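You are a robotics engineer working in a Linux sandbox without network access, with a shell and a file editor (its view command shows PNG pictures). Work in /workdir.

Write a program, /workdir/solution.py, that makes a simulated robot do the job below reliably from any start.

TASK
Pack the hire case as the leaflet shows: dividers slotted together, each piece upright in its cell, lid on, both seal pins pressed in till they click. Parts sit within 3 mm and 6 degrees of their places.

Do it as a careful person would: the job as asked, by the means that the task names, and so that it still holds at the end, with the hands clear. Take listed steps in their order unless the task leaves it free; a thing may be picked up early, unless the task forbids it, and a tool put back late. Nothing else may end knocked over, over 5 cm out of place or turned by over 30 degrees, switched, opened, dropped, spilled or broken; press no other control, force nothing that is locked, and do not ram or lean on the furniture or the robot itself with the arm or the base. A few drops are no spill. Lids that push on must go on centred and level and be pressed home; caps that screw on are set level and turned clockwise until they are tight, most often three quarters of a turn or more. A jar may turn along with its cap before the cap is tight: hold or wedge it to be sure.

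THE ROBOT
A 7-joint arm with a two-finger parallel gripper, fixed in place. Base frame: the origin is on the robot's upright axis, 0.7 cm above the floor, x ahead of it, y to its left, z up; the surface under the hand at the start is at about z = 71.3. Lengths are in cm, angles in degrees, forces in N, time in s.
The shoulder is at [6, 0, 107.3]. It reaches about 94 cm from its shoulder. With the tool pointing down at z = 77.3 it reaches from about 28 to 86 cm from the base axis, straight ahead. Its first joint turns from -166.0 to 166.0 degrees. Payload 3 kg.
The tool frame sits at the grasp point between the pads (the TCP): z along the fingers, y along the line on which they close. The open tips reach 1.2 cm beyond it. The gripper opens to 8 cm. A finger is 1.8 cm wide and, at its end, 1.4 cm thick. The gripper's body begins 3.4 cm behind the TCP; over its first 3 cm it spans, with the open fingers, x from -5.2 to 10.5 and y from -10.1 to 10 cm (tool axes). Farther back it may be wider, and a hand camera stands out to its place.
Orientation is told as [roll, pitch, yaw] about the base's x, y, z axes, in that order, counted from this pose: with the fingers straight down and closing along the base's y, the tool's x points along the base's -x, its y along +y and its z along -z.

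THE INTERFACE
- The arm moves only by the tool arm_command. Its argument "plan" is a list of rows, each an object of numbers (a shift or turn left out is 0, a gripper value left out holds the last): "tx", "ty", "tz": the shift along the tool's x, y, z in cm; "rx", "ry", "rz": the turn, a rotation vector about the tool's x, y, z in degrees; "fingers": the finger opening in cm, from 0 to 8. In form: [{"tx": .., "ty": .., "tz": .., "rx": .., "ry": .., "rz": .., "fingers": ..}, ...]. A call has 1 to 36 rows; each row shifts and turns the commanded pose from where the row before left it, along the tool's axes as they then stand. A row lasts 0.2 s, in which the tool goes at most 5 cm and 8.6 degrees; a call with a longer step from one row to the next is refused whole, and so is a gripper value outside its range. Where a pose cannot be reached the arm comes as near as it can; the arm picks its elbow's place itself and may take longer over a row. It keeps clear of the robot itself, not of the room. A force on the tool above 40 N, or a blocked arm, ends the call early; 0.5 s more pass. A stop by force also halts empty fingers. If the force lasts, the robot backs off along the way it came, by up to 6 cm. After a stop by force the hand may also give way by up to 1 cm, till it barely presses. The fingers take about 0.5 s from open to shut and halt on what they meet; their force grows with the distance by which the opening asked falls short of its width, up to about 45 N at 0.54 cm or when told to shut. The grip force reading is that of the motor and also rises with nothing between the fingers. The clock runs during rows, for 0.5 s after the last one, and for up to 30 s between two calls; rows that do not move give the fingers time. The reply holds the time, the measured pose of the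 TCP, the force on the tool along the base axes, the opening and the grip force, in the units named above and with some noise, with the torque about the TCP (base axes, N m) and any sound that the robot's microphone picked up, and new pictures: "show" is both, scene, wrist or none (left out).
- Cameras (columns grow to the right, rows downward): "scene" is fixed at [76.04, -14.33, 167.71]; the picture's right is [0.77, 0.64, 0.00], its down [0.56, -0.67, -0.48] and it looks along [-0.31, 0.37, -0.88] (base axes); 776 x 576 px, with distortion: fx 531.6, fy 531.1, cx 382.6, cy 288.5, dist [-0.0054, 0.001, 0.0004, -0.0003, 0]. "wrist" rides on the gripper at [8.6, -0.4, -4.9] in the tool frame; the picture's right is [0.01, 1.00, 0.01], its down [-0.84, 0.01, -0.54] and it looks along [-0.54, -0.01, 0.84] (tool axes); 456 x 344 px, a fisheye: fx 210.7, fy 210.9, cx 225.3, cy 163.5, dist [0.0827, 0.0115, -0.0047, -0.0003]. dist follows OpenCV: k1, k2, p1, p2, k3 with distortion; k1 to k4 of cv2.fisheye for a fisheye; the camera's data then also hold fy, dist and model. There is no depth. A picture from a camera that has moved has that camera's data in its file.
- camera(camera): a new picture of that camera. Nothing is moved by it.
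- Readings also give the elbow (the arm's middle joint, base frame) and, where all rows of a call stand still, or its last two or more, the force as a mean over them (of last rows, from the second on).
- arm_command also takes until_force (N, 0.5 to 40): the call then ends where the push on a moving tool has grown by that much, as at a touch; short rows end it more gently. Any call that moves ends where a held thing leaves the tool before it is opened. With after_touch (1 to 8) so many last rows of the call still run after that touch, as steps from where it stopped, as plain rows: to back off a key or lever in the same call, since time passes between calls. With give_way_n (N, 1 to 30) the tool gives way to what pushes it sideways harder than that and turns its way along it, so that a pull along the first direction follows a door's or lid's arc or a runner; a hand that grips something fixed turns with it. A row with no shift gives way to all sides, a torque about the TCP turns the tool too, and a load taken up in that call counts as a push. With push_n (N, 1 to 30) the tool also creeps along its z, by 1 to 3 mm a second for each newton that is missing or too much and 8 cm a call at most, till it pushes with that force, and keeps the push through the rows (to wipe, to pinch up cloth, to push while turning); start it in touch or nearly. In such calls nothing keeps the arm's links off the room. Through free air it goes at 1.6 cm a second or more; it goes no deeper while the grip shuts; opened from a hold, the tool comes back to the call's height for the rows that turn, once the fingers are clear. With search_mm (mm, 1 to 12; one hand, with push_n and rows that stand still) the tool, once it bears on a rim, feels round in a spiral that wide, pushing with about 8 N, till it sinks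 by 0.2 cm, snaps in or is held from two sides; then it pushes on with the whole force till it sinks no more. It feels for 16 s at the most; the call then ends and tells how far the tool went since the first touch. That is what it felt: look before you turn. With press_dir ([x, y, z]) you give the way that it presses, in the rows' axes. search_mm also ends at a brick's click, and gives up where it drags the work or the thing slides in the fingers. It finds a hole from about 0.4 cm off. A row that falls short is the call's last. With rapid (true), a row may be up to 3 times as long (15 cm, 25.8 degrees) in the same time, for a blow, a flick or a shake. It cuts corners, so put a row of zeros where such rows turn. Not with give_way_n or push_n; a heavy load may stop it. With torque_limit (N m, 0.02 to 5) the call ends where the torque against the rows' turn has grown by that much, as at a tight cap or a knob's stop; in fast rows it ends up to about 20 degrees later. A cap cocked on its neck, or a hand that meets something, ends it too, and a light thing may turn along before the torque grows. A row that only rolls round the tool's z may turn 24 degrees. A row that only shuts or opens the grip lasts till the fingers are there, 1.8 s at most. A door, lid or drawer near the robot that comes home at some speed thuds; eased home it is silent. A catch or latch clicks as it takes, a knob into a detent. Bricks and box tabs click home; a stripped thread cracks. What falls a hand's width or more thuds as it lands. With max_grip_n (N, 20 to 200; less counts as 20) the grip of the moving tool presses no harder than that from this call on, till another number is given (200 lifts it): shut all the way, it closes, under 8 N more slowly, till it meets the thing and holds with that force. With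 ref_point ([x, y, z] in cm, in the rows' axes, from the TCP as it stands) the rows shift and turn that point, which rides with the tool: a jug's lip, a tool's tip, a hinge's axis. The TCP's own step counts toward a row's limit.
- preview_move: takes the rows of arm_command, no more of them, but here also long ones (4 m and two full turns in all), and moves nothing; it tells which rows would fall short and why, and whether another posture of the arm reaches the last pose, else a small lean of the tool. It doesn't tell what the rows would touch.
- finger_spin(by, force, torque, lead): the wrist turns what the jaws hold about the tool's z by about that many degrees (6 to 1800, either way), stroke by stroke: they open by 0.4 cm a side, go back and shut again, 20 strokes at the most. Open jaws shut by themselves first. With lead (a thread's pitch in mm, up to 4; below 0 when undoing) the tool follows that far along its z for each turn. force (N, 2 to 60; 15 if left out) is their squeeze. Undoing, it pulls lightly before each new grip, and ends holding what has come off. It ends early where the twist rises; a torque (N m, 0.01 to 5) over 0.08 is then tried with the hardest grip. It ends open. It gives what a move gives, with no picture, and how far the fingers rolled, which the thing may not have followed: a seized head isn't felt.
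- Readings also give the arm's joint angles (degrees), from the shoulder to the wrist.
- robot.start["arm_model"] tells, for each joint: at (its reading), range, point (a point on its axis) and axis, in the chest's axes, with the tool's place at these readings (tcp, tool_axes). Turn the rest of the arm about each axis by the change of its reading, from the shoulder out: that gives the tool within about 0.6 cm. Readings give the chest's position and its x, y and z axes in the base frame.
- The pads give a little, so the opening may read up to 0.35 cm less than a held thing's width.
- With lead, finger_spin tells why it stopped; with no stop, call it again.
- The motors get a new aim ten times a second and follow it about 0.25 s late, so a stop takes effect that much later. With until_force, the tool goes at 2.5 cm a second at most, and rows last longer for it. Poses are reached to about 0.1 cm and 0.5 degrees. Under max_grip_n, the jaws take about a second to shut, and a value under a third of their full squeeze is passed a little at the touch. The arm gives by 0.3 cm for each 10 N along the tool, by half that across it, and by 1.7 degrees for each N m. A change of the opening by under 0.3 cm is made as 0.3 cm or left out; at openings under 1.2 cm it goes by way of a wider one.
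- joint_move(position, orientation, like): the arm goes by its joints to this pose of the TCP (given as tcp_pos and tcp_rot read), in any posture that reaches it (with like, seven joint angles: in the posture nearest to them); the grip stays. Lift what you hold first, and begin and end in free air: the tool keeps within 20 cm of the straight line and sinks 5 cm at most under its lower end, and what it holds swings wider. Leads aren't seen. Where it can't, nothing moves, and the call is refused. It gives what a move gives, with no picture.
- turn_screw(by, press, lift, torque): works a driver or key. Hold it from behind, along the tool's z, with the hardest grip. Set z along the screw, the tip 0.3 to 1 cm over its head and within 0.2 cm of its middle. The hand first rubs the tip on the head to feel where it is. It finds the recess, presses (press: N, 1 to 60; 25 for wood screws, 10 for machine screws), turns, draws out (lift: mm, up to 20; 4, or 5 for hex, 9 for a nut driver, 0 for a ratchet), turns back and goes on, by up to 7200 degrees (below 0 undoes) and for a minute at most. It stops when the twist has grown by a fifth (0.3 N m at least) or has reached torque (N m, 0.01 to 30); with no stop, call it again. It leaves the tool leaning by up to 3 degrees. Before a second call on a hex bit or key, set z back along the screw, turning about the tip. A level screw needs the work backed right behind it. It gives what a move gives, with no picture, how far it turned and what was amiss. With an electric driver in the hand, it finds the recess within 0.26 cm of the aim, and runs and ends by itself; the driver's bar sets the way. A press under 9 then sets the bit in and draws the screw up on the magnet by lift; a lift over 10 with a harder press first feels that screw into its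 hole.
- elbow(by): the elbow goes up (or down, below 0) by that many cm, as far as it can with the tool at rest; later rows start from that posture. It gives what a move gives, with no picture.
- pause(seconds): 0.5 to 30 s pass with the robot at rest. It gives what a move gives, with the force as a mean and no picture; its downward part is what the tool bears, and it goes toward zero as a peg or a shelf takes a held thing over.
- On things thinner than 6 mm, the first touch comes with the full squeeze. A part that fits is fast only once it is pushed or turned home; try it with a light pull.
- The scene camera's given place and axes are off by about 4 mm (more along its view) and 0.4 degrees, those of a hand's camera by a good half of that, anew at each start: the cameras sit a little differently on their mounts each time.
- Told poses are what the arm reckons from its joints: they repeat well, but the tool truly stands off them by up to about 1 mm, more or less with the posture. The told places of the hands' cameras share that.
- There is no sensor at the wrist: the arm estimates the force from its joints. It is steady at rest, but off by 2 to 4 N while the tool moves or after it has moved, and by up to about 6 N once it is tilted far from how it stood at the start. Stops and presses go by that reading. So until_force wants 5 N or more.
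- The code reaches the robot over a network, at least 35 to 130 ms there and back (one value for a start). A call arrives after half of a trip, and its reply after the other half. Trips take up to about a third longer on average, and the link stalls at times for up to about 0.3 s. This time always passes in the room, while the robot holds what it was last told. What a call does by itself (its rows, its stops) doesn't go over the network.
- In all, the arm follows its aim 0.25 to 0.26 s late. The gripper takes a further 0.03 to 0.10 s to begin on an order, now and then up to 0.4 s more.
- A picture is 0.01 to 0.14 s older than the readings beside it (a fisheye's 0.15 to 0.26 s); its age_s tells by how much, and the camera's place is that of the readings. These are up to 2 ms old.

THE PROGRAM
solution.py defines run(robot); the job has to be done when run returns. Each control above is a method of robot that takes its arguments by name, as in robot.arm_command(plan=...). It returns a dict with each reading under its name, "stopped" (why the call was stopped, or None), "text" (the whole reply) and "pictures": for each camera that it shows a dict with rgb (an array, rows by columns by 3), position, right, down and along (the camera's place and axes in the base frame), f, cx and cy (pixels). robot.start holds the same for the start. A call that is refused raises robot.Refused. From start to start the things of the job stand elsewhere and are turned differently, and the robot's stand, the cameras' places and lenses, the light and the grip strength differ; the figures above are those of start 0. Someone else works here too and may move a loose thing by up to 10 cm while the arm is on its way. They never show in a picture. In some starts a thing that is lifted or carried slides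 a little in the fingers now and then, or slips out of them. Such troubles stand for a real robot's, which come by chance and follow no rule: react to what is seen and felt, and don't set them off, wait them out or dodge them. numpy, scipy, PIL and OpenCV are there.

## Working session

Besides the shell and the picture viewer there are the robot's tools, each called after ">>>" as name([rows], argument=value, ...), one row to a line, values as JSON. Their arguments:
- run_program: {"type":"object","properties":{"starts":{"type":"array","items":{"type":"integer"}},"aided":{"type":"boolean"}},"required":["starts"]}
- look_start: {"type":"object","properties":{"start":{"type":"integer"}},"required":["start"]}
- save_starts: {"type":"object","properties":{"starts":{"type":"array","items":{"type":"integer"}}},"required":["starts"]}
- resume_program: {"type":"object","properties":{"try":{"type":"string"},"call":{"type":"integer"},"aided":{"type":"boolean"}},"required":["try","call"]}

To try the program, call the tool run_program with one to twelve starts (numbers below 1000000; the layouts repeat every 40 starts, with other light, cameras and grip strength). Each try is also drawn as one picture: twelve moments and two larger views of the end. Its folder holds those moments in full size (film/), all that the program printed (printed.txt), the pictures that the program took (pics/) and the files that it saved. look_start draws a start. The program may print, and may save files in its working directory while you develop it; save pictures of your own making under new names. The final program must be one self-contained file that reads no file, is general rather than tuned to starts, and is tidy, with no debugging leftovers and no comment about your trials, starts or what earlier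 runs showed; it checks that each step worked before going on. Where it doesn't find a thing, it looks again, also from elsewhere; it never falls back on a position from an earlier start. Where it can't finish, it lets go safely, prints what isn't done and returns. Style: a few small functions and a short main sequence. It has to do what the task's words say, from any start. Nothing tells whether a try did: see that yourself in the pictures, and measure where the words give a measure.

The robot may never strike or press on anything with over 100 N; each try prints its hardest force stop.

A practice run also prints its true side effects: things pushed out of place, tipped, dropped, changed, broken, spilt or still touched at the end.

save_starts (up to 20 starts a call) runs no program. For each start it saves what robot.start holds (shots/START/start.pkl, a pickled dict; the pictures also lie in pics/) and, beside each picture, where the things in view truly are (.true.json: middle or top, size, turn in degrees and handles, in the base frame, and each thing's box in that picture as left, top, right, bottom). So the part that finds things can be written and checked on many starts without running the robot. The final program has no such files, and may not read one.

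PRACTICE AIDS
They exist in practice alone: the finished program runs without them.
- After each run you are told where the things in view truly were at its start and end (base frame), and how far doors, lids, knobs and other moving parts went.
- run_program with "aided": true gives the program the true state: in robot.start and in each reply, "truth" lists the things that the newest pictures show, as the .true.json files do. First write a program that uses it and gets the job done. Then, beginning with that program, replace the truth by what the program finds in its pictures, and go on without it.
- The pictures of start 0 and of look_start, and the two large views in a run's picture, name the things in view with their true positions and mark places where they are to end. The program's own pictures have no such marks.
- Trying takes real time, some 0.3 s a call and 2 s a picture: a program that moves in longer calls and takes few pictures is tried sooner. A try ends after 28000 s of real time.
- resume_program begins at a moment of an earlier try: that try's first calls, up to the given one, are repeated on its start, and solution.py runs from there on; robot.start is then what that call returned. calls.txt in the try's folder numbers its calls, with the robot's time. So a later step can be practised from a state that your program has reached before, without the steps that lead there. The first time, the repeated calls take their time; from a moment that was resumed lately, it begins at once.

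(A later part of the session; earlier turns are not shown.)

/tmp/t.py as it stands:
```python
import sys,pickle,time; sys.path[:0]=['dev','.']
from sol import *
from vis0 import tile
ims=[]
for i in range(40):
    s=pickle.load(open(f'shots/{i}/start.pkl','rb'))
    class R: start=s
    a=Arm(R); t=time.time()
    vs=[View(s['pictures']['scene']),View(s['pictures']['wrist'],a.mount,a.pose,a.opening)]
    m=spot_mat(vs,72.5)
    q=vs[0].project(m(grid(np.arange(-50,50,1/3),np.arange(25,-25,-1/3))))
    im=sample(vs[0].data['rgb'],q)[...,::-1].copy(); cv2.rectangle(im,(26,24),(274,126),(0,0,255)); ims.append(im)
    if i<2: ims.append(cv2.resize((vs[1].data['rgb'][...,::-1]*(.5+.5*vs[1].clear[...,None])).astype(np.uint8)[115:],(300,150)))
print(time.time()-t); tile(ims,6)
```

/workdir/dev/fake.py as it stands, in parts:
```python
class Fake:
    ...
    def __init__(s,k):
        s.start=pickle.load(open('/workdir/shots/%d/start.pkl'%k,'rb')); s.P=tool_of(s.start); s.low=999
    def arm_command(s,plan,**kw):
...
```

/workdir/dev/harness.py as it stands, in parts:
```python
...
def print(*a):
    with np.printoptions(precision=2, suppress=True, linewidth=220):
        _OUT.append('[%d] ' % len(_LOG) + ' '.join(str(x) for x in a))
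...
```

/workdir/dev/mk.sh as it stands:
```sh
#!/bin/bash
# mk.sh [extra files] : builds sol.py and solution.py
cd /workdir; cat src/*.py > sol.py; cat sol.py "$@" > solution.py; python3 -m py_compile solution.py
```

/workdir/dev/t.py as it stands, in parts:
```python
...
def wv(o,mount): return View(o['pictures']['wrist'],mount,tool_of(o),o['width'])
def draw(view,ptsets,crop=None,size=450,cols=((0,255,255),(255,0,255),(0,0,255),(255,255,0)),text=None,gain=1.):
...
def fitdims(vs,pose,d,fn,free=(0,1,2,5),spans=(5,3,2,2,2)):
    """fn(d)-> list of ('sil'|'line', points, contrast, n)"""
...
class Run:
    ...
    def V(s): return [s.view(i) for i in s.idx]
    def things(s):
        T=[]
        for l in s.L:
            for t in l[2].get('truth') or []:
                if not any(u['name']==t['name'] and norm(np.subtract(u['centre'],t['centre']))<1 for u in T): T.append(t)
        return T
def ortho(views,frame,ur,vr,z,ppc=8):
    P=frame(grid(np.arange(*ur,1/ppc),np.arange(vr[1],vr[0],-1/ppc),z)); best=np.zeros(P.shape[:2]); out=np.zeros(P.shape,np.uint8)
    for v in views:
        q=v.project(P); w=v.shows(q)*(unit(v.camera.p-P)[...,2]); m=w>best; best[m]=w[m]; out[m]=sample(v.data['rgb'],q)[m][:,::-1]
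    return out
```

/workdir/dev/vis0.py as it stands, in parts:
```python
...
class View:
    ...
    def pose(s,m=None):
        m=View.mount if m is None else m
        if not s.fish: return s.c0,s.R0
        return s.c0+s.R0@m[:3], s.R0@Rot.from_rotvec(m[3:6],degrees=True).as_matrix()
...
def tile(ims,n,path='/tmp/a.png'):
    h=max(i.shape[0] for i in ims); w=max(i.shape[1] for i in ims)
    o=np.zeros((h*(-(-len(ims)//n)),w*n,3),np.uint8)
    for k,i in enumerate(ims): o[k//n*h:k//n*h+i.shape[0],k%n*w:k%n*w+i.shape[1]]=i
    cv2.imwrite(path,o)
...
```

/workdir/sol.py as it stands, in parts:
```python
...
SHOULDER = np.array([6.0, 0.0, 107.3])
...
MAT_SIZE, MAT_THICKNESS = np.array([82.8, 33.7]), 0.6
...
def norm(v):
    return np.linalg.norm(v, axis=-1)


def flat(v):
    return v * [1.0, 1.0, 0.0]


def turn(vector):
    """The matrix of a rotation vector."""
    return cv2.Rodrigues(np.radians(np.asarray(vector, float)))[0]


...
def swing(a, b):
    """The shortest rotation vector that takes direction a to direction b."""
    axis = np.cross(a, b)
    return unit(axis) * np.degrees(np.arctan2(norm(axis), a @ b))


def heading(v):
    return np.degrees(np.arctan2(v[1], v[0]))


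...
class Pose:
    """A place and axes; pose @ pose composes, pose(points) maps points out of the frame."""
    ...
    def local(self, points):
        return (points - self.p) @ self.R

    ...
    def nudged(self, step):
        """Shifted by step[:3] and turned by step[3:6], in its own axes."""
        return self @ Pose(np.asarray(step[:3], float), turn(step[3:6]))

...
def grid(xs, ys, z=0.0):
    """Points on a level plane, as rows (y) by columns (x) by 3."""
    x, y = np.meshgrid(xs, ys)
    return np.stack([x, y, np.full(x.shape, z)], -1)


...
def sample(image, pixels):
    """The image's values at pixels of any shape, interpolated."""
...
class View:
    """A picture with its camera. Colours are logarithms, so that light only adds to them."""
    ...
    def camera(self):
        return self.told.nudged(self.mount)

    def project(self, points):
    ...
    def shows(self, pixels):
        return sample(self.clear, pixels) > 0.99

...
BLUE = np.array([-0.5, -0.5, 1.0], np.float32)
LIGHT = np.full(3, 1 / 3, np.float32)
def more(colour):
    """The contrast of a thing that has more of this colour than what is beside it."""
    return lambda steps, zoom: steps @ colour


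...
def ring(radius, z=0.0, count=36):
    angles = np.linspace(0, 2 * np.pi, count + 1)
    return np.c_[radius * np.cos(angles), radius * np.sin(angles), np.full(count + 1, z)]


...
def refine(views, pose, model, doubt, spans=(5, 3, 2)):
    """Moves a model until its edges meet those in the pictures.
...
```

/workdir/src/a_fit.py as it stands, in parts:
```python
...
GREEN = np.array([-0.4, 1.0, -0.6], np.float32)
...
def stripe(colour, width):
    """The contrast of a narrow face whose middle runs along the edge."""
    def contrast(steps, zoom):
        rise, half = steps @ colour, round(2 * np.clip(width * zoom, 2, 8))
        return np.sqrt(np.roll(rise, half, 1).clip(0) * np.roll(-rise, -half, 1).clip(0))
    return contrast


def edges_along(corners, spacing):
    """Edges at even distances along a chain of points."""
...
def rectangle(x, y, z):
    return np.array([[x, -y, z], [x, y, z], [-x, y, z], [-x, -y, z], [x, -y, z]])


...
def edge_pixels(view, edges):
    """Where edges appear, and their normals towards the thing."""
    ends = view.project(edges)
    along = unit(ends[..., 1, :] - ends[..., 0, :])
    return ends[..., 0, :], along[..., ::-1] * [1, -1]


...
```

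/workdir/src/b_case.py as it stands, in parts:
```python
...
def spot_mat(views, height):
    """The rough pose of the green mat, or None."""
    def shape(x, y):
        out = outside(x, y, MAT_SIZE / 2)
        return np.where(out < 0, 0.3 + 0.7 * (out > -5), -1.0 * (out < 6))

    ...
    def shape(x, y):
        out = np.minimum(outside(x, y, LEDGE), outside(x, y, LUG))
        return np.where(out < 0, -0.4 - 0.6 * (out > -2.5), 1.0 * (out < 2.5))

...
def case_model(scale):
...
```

View /tmp/a.png

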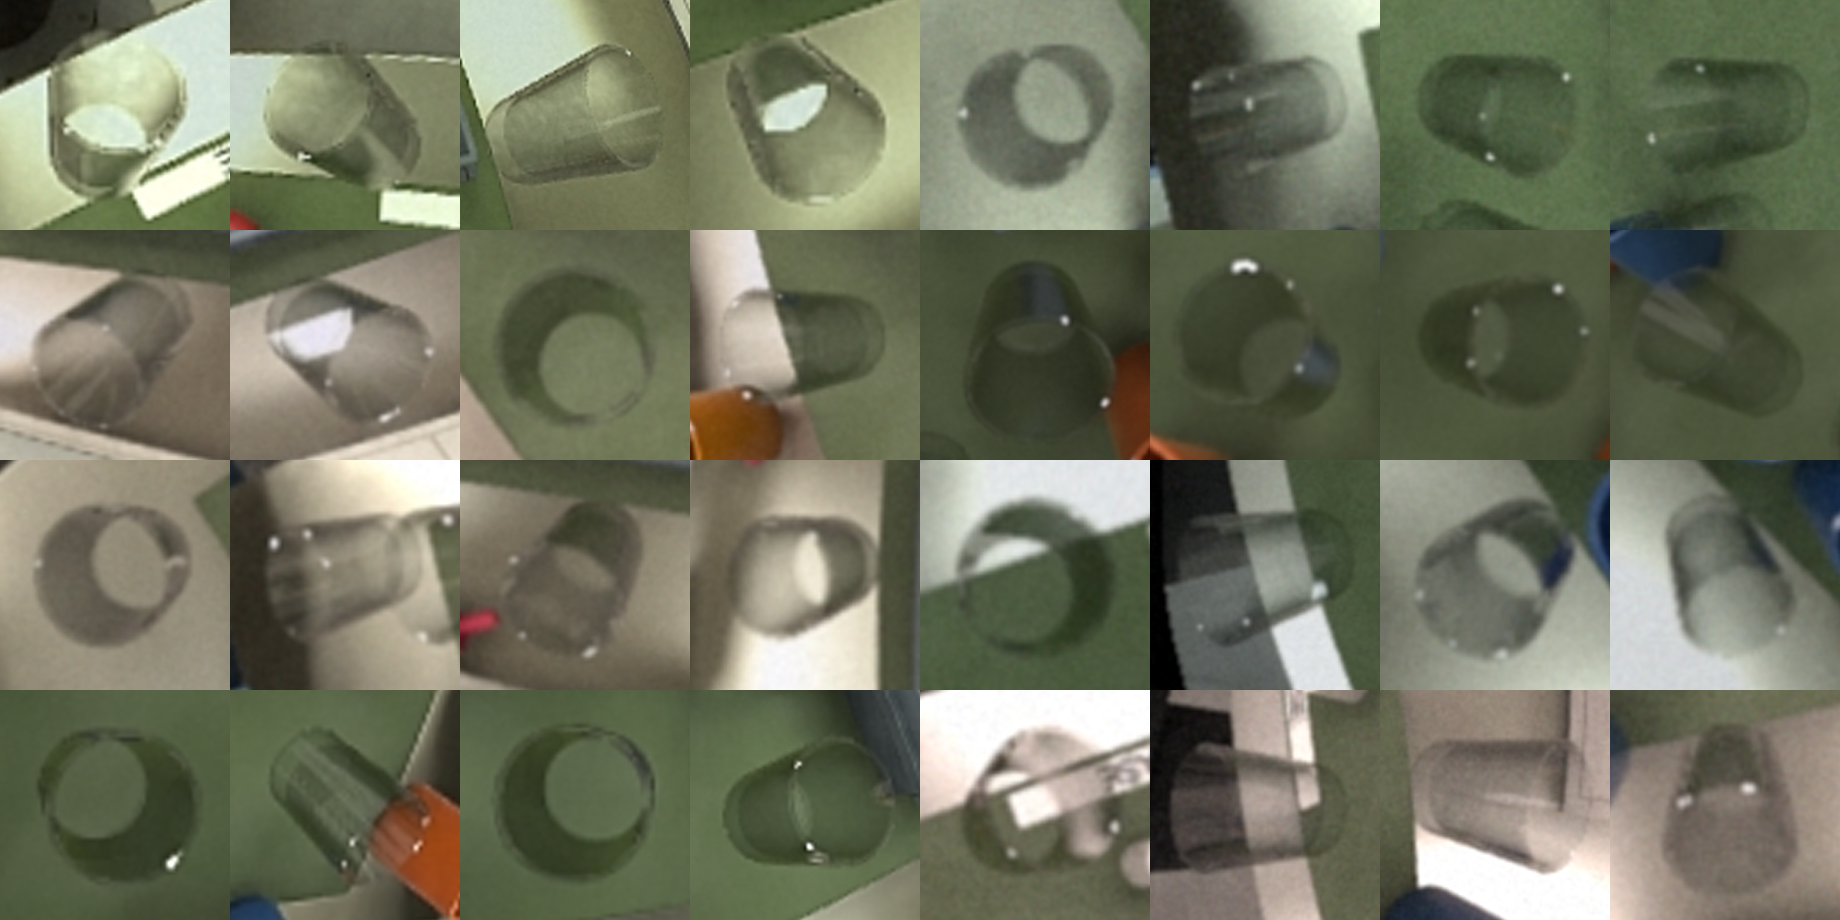

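```bash
cd /workdir && python3 - <<'E'
exec(open('/workdir/dev/t.py').read())
np.set_printoptions(precision=2)
ORANGE=np.array([1,0,-1],np.float32)
ims=[]; P={}
for k in range(8):
    r=Run('010_start%d'%k); V=r.V; T=r.things(); s=r.scale
    z0=np.mean([t['centre'][2]-{'l':1.93,'s':3,'v':2.9}[t['name'][0]]*s for t in T if t['name'][:4] in('long','shot','voti') and abs(t['foot_top_z'][0]-T[0]['foot_top_z'][0])<.11 and t['tilt']==0])
    f=refine(V[2:8],Pose(np.r_[r.case.p[:2],z0],r.case.R),case_model(s),[1,1,0,0,0,3,.04,.3,.3,.3,.3,.3,.3],(4,2,2)); s*=f.growth
    pickle.dump((f.pose.p,f.pose.R,s,r.mount),open(r.path+'/cal.pkl','wb')); print(k,round(z0,2),round(s,4),round(f.support,2),r.mount)
    for name,col,h in (('votive',ORANGE,5.8),('sauce',BLUE,5.6),('shot',-LIGHT,6)):
      for j,t in enumerate([t for t in T if name in t['name'] and t['tilt']==0]):
        c=np.array(t['centre']); vs=sorted([v for v in V[2:] if v.shows(v.project(c+ring(3,0,6))).all()],key=lambda v:norm(v.camera.p-c))[:5]
        p=Pose(c-h*s/2*Z)
        if name!='shot':
            q,d,e,pts=fitdims(vs,p,np.array([2.32,2.1,h])*s,lambda d:[('sil',np.vstack([ring(d[0],d[2]),ring(d[1],0)]),more(col),60)],(0,1),(3,2,2))
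            P.setdefault(name,[]).append(np.r_[(q.p-p.p)[:2],d/s])
            if j==0 and k<4: ims+=[draw(v,[],c+np.vstack([ring(2.4,3),ring(2.4,-3)]),230) for v in vs[:2]]
        else:
            # mean log image in (radius,height) for far and near walls
            for v in vs[:3]:
                d=flat(v.camera.p-c); 
                if not 7<norm(d)<22: continue
                F=Pose(p.p,turn(heading(d)*Z)); zz=np.arange(-1.5,8,.05); a=np.radians(np.arange(-30,31,5))
                def prof(pts): 
                    x=(sample(v.colour,v.project(F(pts*s)))@LIGHT).mean(0); return np.gradient(x)
                R=2.1+.22*zz/6
                P.setdefault('near',[]).append(prof(np.stack([np.outer(np.cos(a),R),np.outer(np.sin(a),R),np.outer(a*0+1,zz)],-1)))
                P.setdefault('far',[]).append(prof(np.stack([-np.outer(np.cos(a),R),np.outer(np.sin(a),R),np.outer(a*0+1,zz)],-1)))
                rr=np.arange(1,3.3,.025); ph=np.arccos(2.2/norm(d))
                for nm,z in (('low',np.arange(1,2,.1)),('high',np.arange(4.5,5.5,.1))):
                  for sg in (1,-1): P.setdefault(nm,[]).append(prof(np.stack([np.outer(z*0+1,rr*np.cos(ph)),np.outer(z*0+sg,rr*np.sin(ph)),np.outer(z,rr*0+1)],-1)))
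for n in ('votive','sauce'): print(n,np.median(P[n],0),np.std(P[n],0))
for n,x in (('near',zz),('far',zz),('low',rr),('high',rr)):
    m=np.median(P[n],0); print(n,[(round(float(x[i]),2),round(float(m[i]*100),1)) for i in range(1,len(m)-1) if abs(m[i])>max(abs(m[i-1]),abs(m[i+1]),.003)])
tile(ims,8)
E
```

```text
0 71.91 0.9656 0.95 [-0.01 -0.05 -0.23 -0.02  0.11 -0.41]
1 73.41 0.9671 0.9 [ 0.22 -0.1   0.25 -0.04 -0.05  0.  ]
2 72.35 0.9885 0.91 [-0.09 -0.17  0.7  -0.1   0.28 -0.05]
3 72.0 1.0328 0.94 [ 0.34 -0.02  0.13 -0.01 -0.14 -0.24]
4 72.49 0.9714 0.89 [-0.18  0.06  0.67  0.39  0.08  0.26]
5 72.58 1.0026 0.89 [-0.02 -0.07 -0.03 -0.09  0.06  0.04]
6 72.01 1.028 0.96 [ 0.35  0.06 -0.46 -0.    0.15 -0.3 ]
7 71.77 1.0095 0.9 [-0.02 -0.03  0.01  0.18  0.   -0.62]
votive [0.02 0.01 2.27 2.11 5.49] [0.07 0.07 0.14 0.06 0.23]
sauce [0.03 0.01 2.3  1.95 5.53] [0.07 0.05 0.07 0.08 0.21]
near [(0.1, -0.9), (0.3, -0.9), (1.75, -0.7), (5.85, 1.4), (5.95, 1.4), (6.3, 0.8), (6.55, 0.3)]
far [(0.0, -0.4), (0.15, -0.4), (0.3, -0.4), (0.55, -0.5), (5.55, 0.5), (5.8, 0.3)]
low [(1.05, -0.5), (1.1, -0.5), (1.32, -0.7), (1.37, -0.7), (1.45, -0.7), (2.07, 2.2)]
high [(1.15, -0.5), (1.3, -0.6), (1.42, -0.6), (1.55, -0.6), (1.65, -0.5), (1.87, 0.9), (2.17, 1.8)]
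```

View /tmp/a.png

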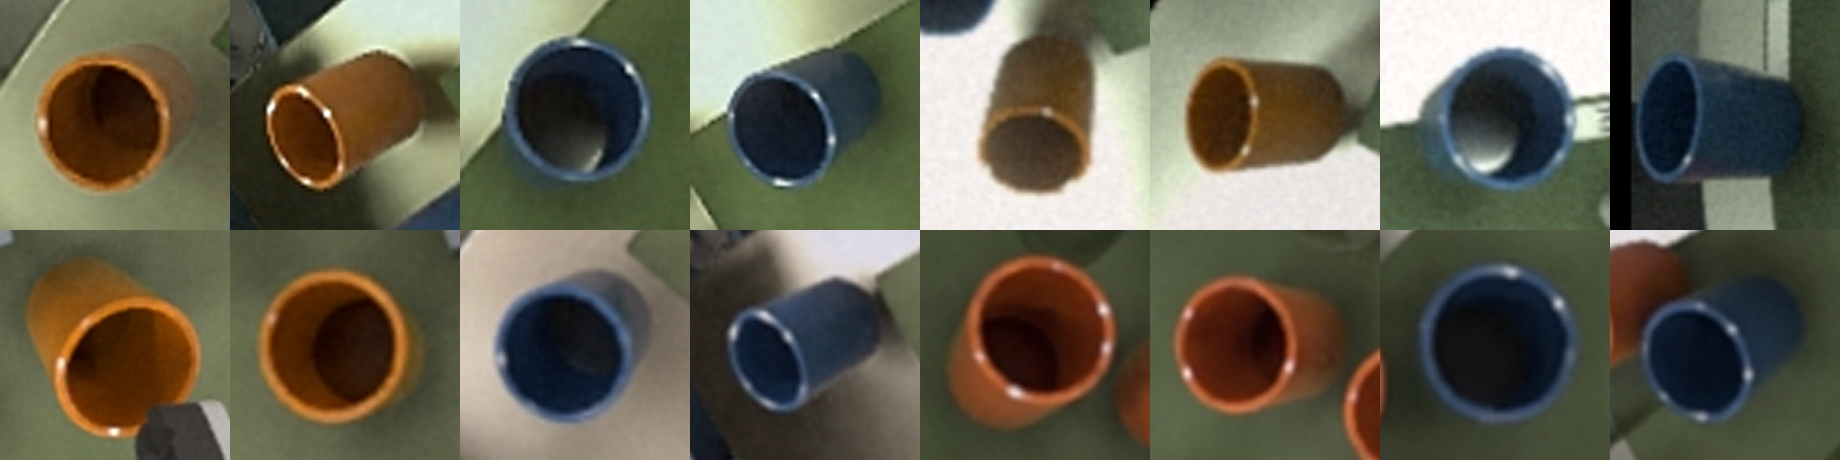

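```bash
cd /workdir && sed -i 's/^BLUE = .*/&\nORANGE = np.array([1.0, -0.5, -0.5], np.float32)/' src/a_fit.py && cat > src/c_cups.py <<'E'


# ---------------------------------------------------------------- finding the pieces

@dataclass(frozen=True, eq=False)
class Kind:
    name: str
    height: float
    base: float         # radius at the foot
    colour: np.ndarray


VOTIVE = Kind("votive glass", 5.8, 2.1, ORANGE)
SHOT = Kind("shot glass", 6.0, 2.0, -LIGHT)
POT = Kind("sauce pot", 5.6, 1.95, BLUE)
CUP_RADIUS = 2.32


@dataclass(eq=False)
class Cup:
    kind: Kind
    pose: Pose          # at the middle of its foot, with z towards its mouth
    support: float = 1.0


def cup_solid(kind, scale):
    return scale * np.vstack([ring(kind.base, 0.15), ring(CUP_RADIUS - 0.05, kind.height - 0.1)])


def wall_edges(eye, kind, scale, count):
    """The bounds of a cup's wall as seen from eyes in its frame, and which are on its outline."""
    low, high = cup_solid(kind, scale)[[0, -1]]
    slope = (high - low)[0] / (high - low)[2]
    facing = np.arctan2(eye[..., 1:2], eye[..., :1])
    grazing = np.arccos(np.clip((low[0] + slope * eye[..., 2:]) / (norm(eye[..., :2])[..., None] + 1e-6), 0, 1))
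    around = np.linspace(-np.pi, np.pi, count, endpoint=False) + 0 * facing
    near = np.where(np.abs(around) < grazing, 1.0, -1.0)
    up = np.linspace(0.1, 0.9, count // 3) + 0 * facing
    one = np.ones_like(up)
    angle = facing + np.concatenate([around, around, grazing * one, -grazing * one], -1)
    share = np.concatenate([0 * near, 1 + 0 * near, up, up], -1)
    by_angle = np.concatenate([near, -near, 0 * one, 0 * one], -1)
    by_share = np.concatenate([0 * near, 0 * near, one, -one], -1)
    angle, share = (np.stack([a, a + 0.01 * b], -1) for a, b in ((angle, by_angle), (share, by_share)))
    radius, _, z = np.moveaxis(low + share[..., None] * (high - low), -1, 0)
    outline = np.concatenate([near > 0, near < 0, grazing * one > 0, grazing * one > 0], -1)
    return np.stack([radius * np.cos(angle), radius * np.sin(angle), z], -1), outline, by_share == 0


def cup_model(kind, scale):
    """Clear glass darkens what lies behind its wall; the others show an outline and a bright rim."""
    rim = scale * edges_along(ring(CUP_RADIUS - 0.17, kind.height - 0.06), 0.3)

    def model(view, pose):
        eye = pose.local(view.camera.p)
        edges, outline, level = wall_edges(eye, kind, scale, 30)
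        if kind is SHOT:
            return [(edges[outline | level], more(kind.colour))]
        from_above = eye[2] > scale * kind.height + 1
        return [(edges[outline], more(kind.colour))] + [(rim, stripe(LIGHT, 0.3))] * int(from_above)
    return model


def cup_scores(views, feet, scale):
    """For each kind, how well the pictures fit an upright cup at each of the points."""
    total, weight = np.zeros((3, len(feet))), np.full(len(feet), 0.3)
    for view in views:
        eye = view.camera.p - feet
        near = (norm(eye[:, :2]) < np.minimum(1.1 * eye[:, 2], 27)) & view.shows(view.project(feet + 3 * Z))
        edges, outline, level = wall_edges(eye[near], VOTIVE, scale, 12)
        pixels, normals = edge_pixels(view, edges + feet[near, None, None])
        trust = 25 / norm(eye[near])
        across = 2.2 * trust[:, None, None] * normals
        colour = cv2.GaussianBlur(view.colour, (0, 0), 0.9)
        steps = sample(colour, pixels + across) - sample(colour, pixels - across)
        shown = view.shows(pixels) * trust[:, None] ** 2
        for row, (kind, used, full) in enumerate(((VOTIVE, outline, 0.3), (POT, outline, 0.2), (SHOT, outline | level, 0.08))):
            total[row, near] += np.sum(np.tanh(steps @ kind.colour / full) * shown * used, 1) / used.sum(1)
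        weight[near] += shown.mean(1)
    return total / weight


def lean(pose):
    return norm(swing(Z, pose.R[:, 2]))


def fit_cup(views, kind, pose, mat_height, scale):
    """A standing cup is on the mat, on the table or leans on the mat's edge."""
    views = [view for view in views if norm(view.camera.p - pose.p) < 42]
    model = cup_model(kind, scale)
    fit = refine(views, pose, model, (0.6, 0.6, 0.3, 7, 7), (6, 4, 3, 2))
    if lean(fit.pose) < 6:
        foot = fit.pose([0, 0, 4])
        foot[2] = mat_height - MAT_THICKNESS * (fit.pose.p[2] < mat_height - MAT_THICKNESS / 2)
        fit = refine(views, Pose(foot), model, (0.3, 0.3), (2,))
    return Cup(kind, fit.pose, fit.support)


def find_cups(views, feet, mat_height, scale):
    """The standing cups over a grid of points, the plainest first."""
    scores = cup_scores(views, feet.reshape(-1, 3), scale).reshape((3,) + feet.shape[:2])
    cups = []
    for kind, score in zip((VOTIVE, POT, SHOT), scores):
        peaks = (score == ndimage.maximum_filter(score, 7)) & (score > 0.25)
        for at in sorted(zip(*np.nonzero(peaks)), key=lambda at: -score[at]):
            if all(norm(flat(cup.pose([0, 0, 3]) - feet[at])) > 3.6 for cup in cups):
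                cup = fit_cup(views, kind, Pose(feet[at]), mat_height, scale)
                cup.score = score[at]
                cups.append(cup)
    return cups
E
dev/mk.sh; cat > dev/tc.py <<'E'
exec(open('/workdir/dev/t.py').read())
np.set_printoptions(precision=2)
E={}
for p in sys.argv[1:]:
  for path in sorted(glob.glob('runs/'+p)):
    r=Run(path[5:]); V=r.V; T=r.things(); s=r.scale; t0=time.time()
    cups=find_cups(V[2:17],r.case(grid(np.arange(-22,52,.45),np.arange(-29,24,.45),-.2)),r.case.p[2],s); out=[]; used=[]
    for c in cups:
        m=c.pose([0,0,c.kind.height*s/2]); t=min(T,key=lambda t:norm(m-t['centre'])); e=m-t['centre']
        if norm(e)<1.5 and t['name']==c.kind.name:
            used.append(t); E.setdefault(c.kind.name,[]).append(np.r_[e,c.score,c.support])
            if norm(e)>.2 or t['tilt'] or lean(c.pose): out.append('%s e%s tilt %d/%.0f sc%.2f su%.2f'%(c.kind.name[:4],e,t['tilt'],lean(c.pose),c.score,c.support))
        else: out.append('+%s %s sc%.2f su%.2f'%(c.kind.name[:4],r.case.local(m)[:2].round(),c.score,c.support))
    out+=['MISS %s %s'%(t['name'],r.case.local(np.array(t['centre']))) for t in T if 'div' not in t['name'] and t not in used]
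    print(r.k,'%.1fs'%(time.time()-t0),' | '.join(out))
for k,e in E.items(): print(k,np.mean(e,0),np.std(e,0),np.min(e,0)[3:])
E
python3 dev/tc.py '010*'
```

```text
0 1.6s +sauc [37. 13.] sc0.64 su0.63 | sauc e[-0.01  0.06  0.02] tilt 10/10 sc0.60 su0.72 | +sauc [40.  0.] sc0.28 su0.15 | shot e[ 0.03 -0.    0.08] tilt 10/9 sc0.36 su0.56 | shot e[0.07 0.01 0.04] tilt 10/10 sc0.30 su0.57 | MISS shot glass [ -5.99 -22.16   2.59]
1 1.8s voti e[0.08 0.04 0.03] tilt 8/9 sc0.62 su0.70 | voti e[ 0.06  0.07 -0.1 ] tilt 10/11 sc0.59 su0.58 | +sauc [32. -1.] sc0.75 su0.74 | +shot [13.  8.] sc0.29 su0.23 | +shot [-9.  7.] sc0.28 su0.17 | +shot [51. -9.] sc0.26 su0.21
2 1.9s voti e[ 0.04 -0.02 -0.31] tilt 10/12 sc0.60 su0.68 | +sauc [24. -9.] sc0.81 su0.77 | sauc e[-0.   -0.1   0.01] tilt 10/10 sc0.65 su0.53 | shot e[ 0.09  0.02 -0.02] tilt 10/9 sc0.36 su0.52 | shot e[ 0.02 -0.   -0.01] tilt 9/9 sc0.35 su0.52 | +shot [ -6. -28.] sc0.30 su0.22 | +shot [ 10. -28.] sc0.29 su0.14 | +shot [ 52. -27.] sc0.26 su0.39
3 2.1s +sauc [38. 12.] sc0.70 su0.51 | sauc e[0.04 0.05 0.03] tilt 12/13 sc0.53 su0.53 | +sauc [19. 11.] sc0.28 su0.12 | +shot [-13.   4.] sc0.26 su0.17
4 2.0s voti e[ 0.08  0.01 -0.44] tilt 9/11 sc0.64 su0.66 | +sauc [42. -8.] sc0.59 su0.56 | +shot [ 51. -13.] sc0.29 su0.20 | +shot [-8. 21.] sc0.29 su0.17 | +shot [-9.  6.] sc0.28 su0.14 | +shot [ 51. -22.] sc0.26 su0.20 | +shot [ 30. -18.] sc0.26 su0.29 | +shot [51. -8.] sc0.26 su0.18
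5 2.0s +sauc [ 28. -18.] sc0.78 su0.71 | +sauc [36. 15.] sc0.28 su0.16 | +sauc [30.  0.] sc0.28 su0.13 | +sauc [42.  8.] sc0.27 su0.14 | +shot [-13.   4.] sc0.25 su0.20
6 1.7s voti e[-0.03  0.07 -0.08] tilt 11/11 sc0.66 su0.73 | +sauc [32. -2.] sc0.81 su0.81 | sauc e[ 0.12  0.11 -0.02] tilt 15/16 sc0.63 su0.66 | sauc e[-0.15 -0.07  0.05] tilt 12/12 sc0.59 su0.72 | +sauc [ 11. -22.] sc0.27 su0.14 | shot e[ 0.17 -0.02 -0.05] tilt 13/10 sc0.32 su0.55
7 2.0s +sauc [25. 12.] sc0.61 su0.61 | sauc e[ 0.    0.03 -0.11] tilt 11/12 sc0.61 su0.59 | +sauc [37. -2.] sc0.43 su0.18 | +sauc [41.  6.] sc0.28 su0.19 | +sauc [35. 12.] sc0.26 su0.12 | shot e[ 0.05 -0.15 -0.6 ] tilt 0/0 sc0.43 su0.60 | shot e[-0.02  0.08 -0.01] tilt 10/9 sc0.31 su0.52 | +shot [-9.  7.] sc0.27 su0.16 | +shot [10. -6.] sc0.26 su0.20
votive glass [ 0.01  0.05 -0.04  0.73  0.62] [0.06 0.05 0.09 0.1  0.08] [0.48 0.38]
sauce pot [ 0.02  0.03 -0.02  0.71  0.65] [0.07 0.06 0.05 0.11 0.09] [0.5  0.48]
shot glass [ 0.02  0.02 -0.03  0.42  0.55] [0.07 0.06 0.11 0.09 0.07] [0.29 0.33]
```

```bash
cd /workdir
python3 - <<'E'
exec(open('/workdir/dev/t.py').read())
np.set_printoptions(precision=2)
from scipy.optimize import minimize
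far=[]
for k in range(40):
    for f in glob.glob('shots/%d/pics/*scene.true.json'%k):
        T=json.load(open(f)); T=T if isinstance(T,list) else T.get('things',T)
        far+=[(round(float(norm(flat(np.array(t['centre'])-SHOULDER))),1),k,t['name'][:4]) for t in T]
print(sorted(far)[::-1][:16],sorted(far)[:5])
ims=[]
for k in (0,3,5):
    r=Run('010_start%d'%k); V=r.V; s=r.scale
    M,d,e,_=fitdims(V[2:],r.case.nudged([-1.4*s,-4.35*s,0,0,0,0]),MAT_SIZE/2*s,lambda d:[('line',rectangle(*d,0),more(GREEN),150)],spans=(8,4,2)); print('mat',r.case.local(M.p)/s,M.yaw-r.case.yaw,d/s,e)
    vs=[r.view(0,'scene')]+V[1:]
    for v in vs:
        g=v.colour@LIGHT; v.hp=np.tanh((cv2.GaussianBlur(g,(0,0),1.5)-cv2.GaussianBlur(g,(0,0),5))/.1)
    def sc(x):
        F=r.case.nudged([-5,x[0],-.6,0,0,x[1]]).nudged([0,0,0,x[2],0,0]); P=F(grid(np.arange(-15,15,.7),np.arange(0,25,.7)))
        A=np.array([sample(v.hp,q)*v.shows(q) for v in vs for q in [v.project(P)]]); return -((A.sum(0)**2-(A**2).sum(0)).mean())
    b=min(((y,a,l) for y in range(14,30,2) for a in (-12,-6,0,6,12) for l in (40,50,60,70)),key=sc)
    x=minimize(sc,b,method='Nelder-Mead',options=dict(initial_simplex=b+np.vstack([np.zeros(3),np.diag([1,3,5])]),xatol=.1,fatol=.1)).x; print(x,sc(x))
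    F=r.case.nudged([-5,x[0],-.6,0,0,x[1]]).nudged([0,0,0,x[2],0,0]); ims.append(ortho(vs[:1],F,(-30,30),(-5,45),0,10))
tile(ims,3)
E
```

```text
[(89.6, 22, 'voti'), (88.3, 8, 'voti'), (87.8, 23, 'voti'), (87.3, 37, 'voti'), (86.9, 12, 'shot'), (86.8, 32, 'shot'), (86.7, 8, 'shot'), (86.3, 1, 'voti'), (86.1, 12, 'shot'), (86.0, 22, 'shot'), (85.9, 21, 'voti'), (84.7, 34, 'sauc'), (84.4, 13, 'voti'), (84.2, 34, 'shot'), (84.0, 22, 'sauc'), (84.0, 1, 'shot')] [(27.5, 0, 'shot'), (28.4, 18, 'voti'), (28.7, 26, 'voti'), (28.9, 0, 'shot'), (29.0, 24, 'voti')]
mat [-2.47 -4.32 -0.16] -0.06289255969019081 [42.36 16.82] 0.23841309831792534
[23.5   6.99 61.27] -5.913733
mat [-2.44 -4.33 -0.2 ] -0.22588316284201682 [42.41 16.78] 0.44873379061058305
[16.32  4.47 56.71] -8.052987
mat [-2.51 -4.32 -0.32] -0.0025739252285745806 [42.41 16.8 ] 0.3391051034044862
[16.38  1.05 57.23] -9.540679
```

View /tmp/a.png

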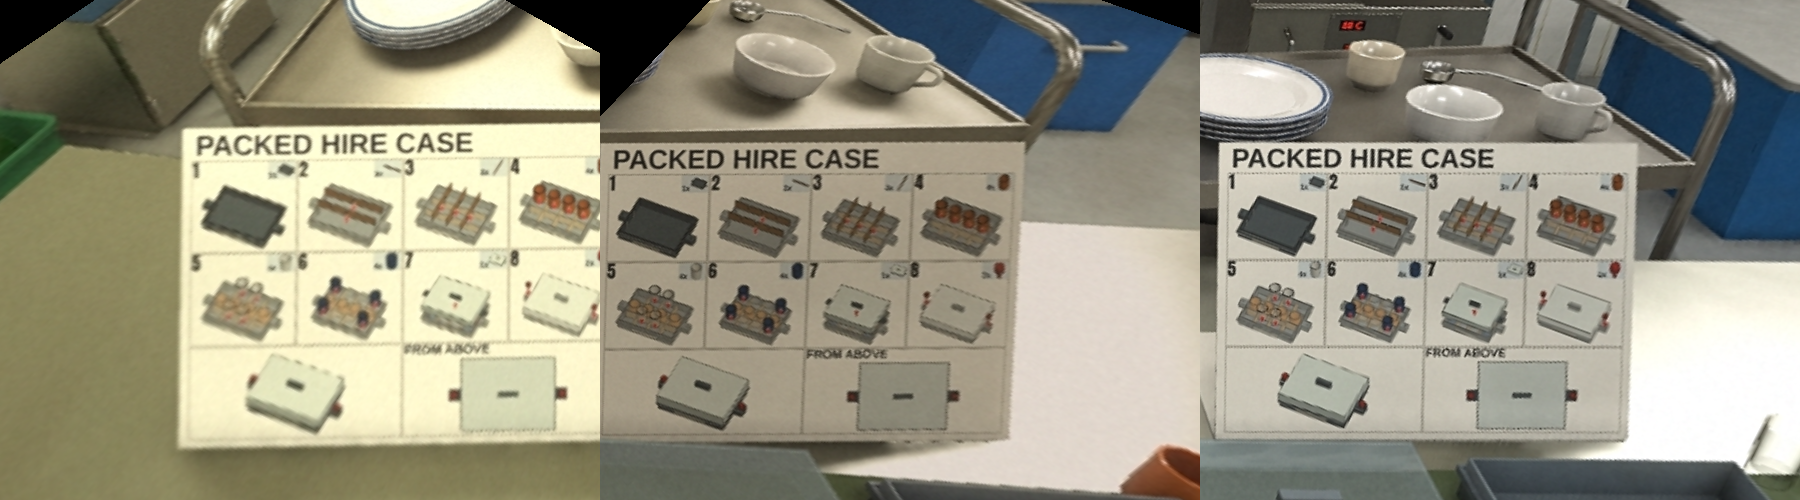

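```bash
cd /workdir && python3 - <<'E'
exec(open('/workdir/dev/t.py').read())
ims=[]
for k in range(40):
    o=pickle.load(open('shots/%d/start.pkl'%k,'rb')); vs=[View(o['pictures']['scene']),wv(o,np.zeros(6))]
    m=spot_mat(vs,72.5); im=ortho(vs[:1],m,(-66,72),(-30,42),0,2.6); cv2.putText(im,str(k),(2,16),0,.6,(0,0,255),2); ims.append(im)
tile(ims,5)
E
```

```text
(no output)
```

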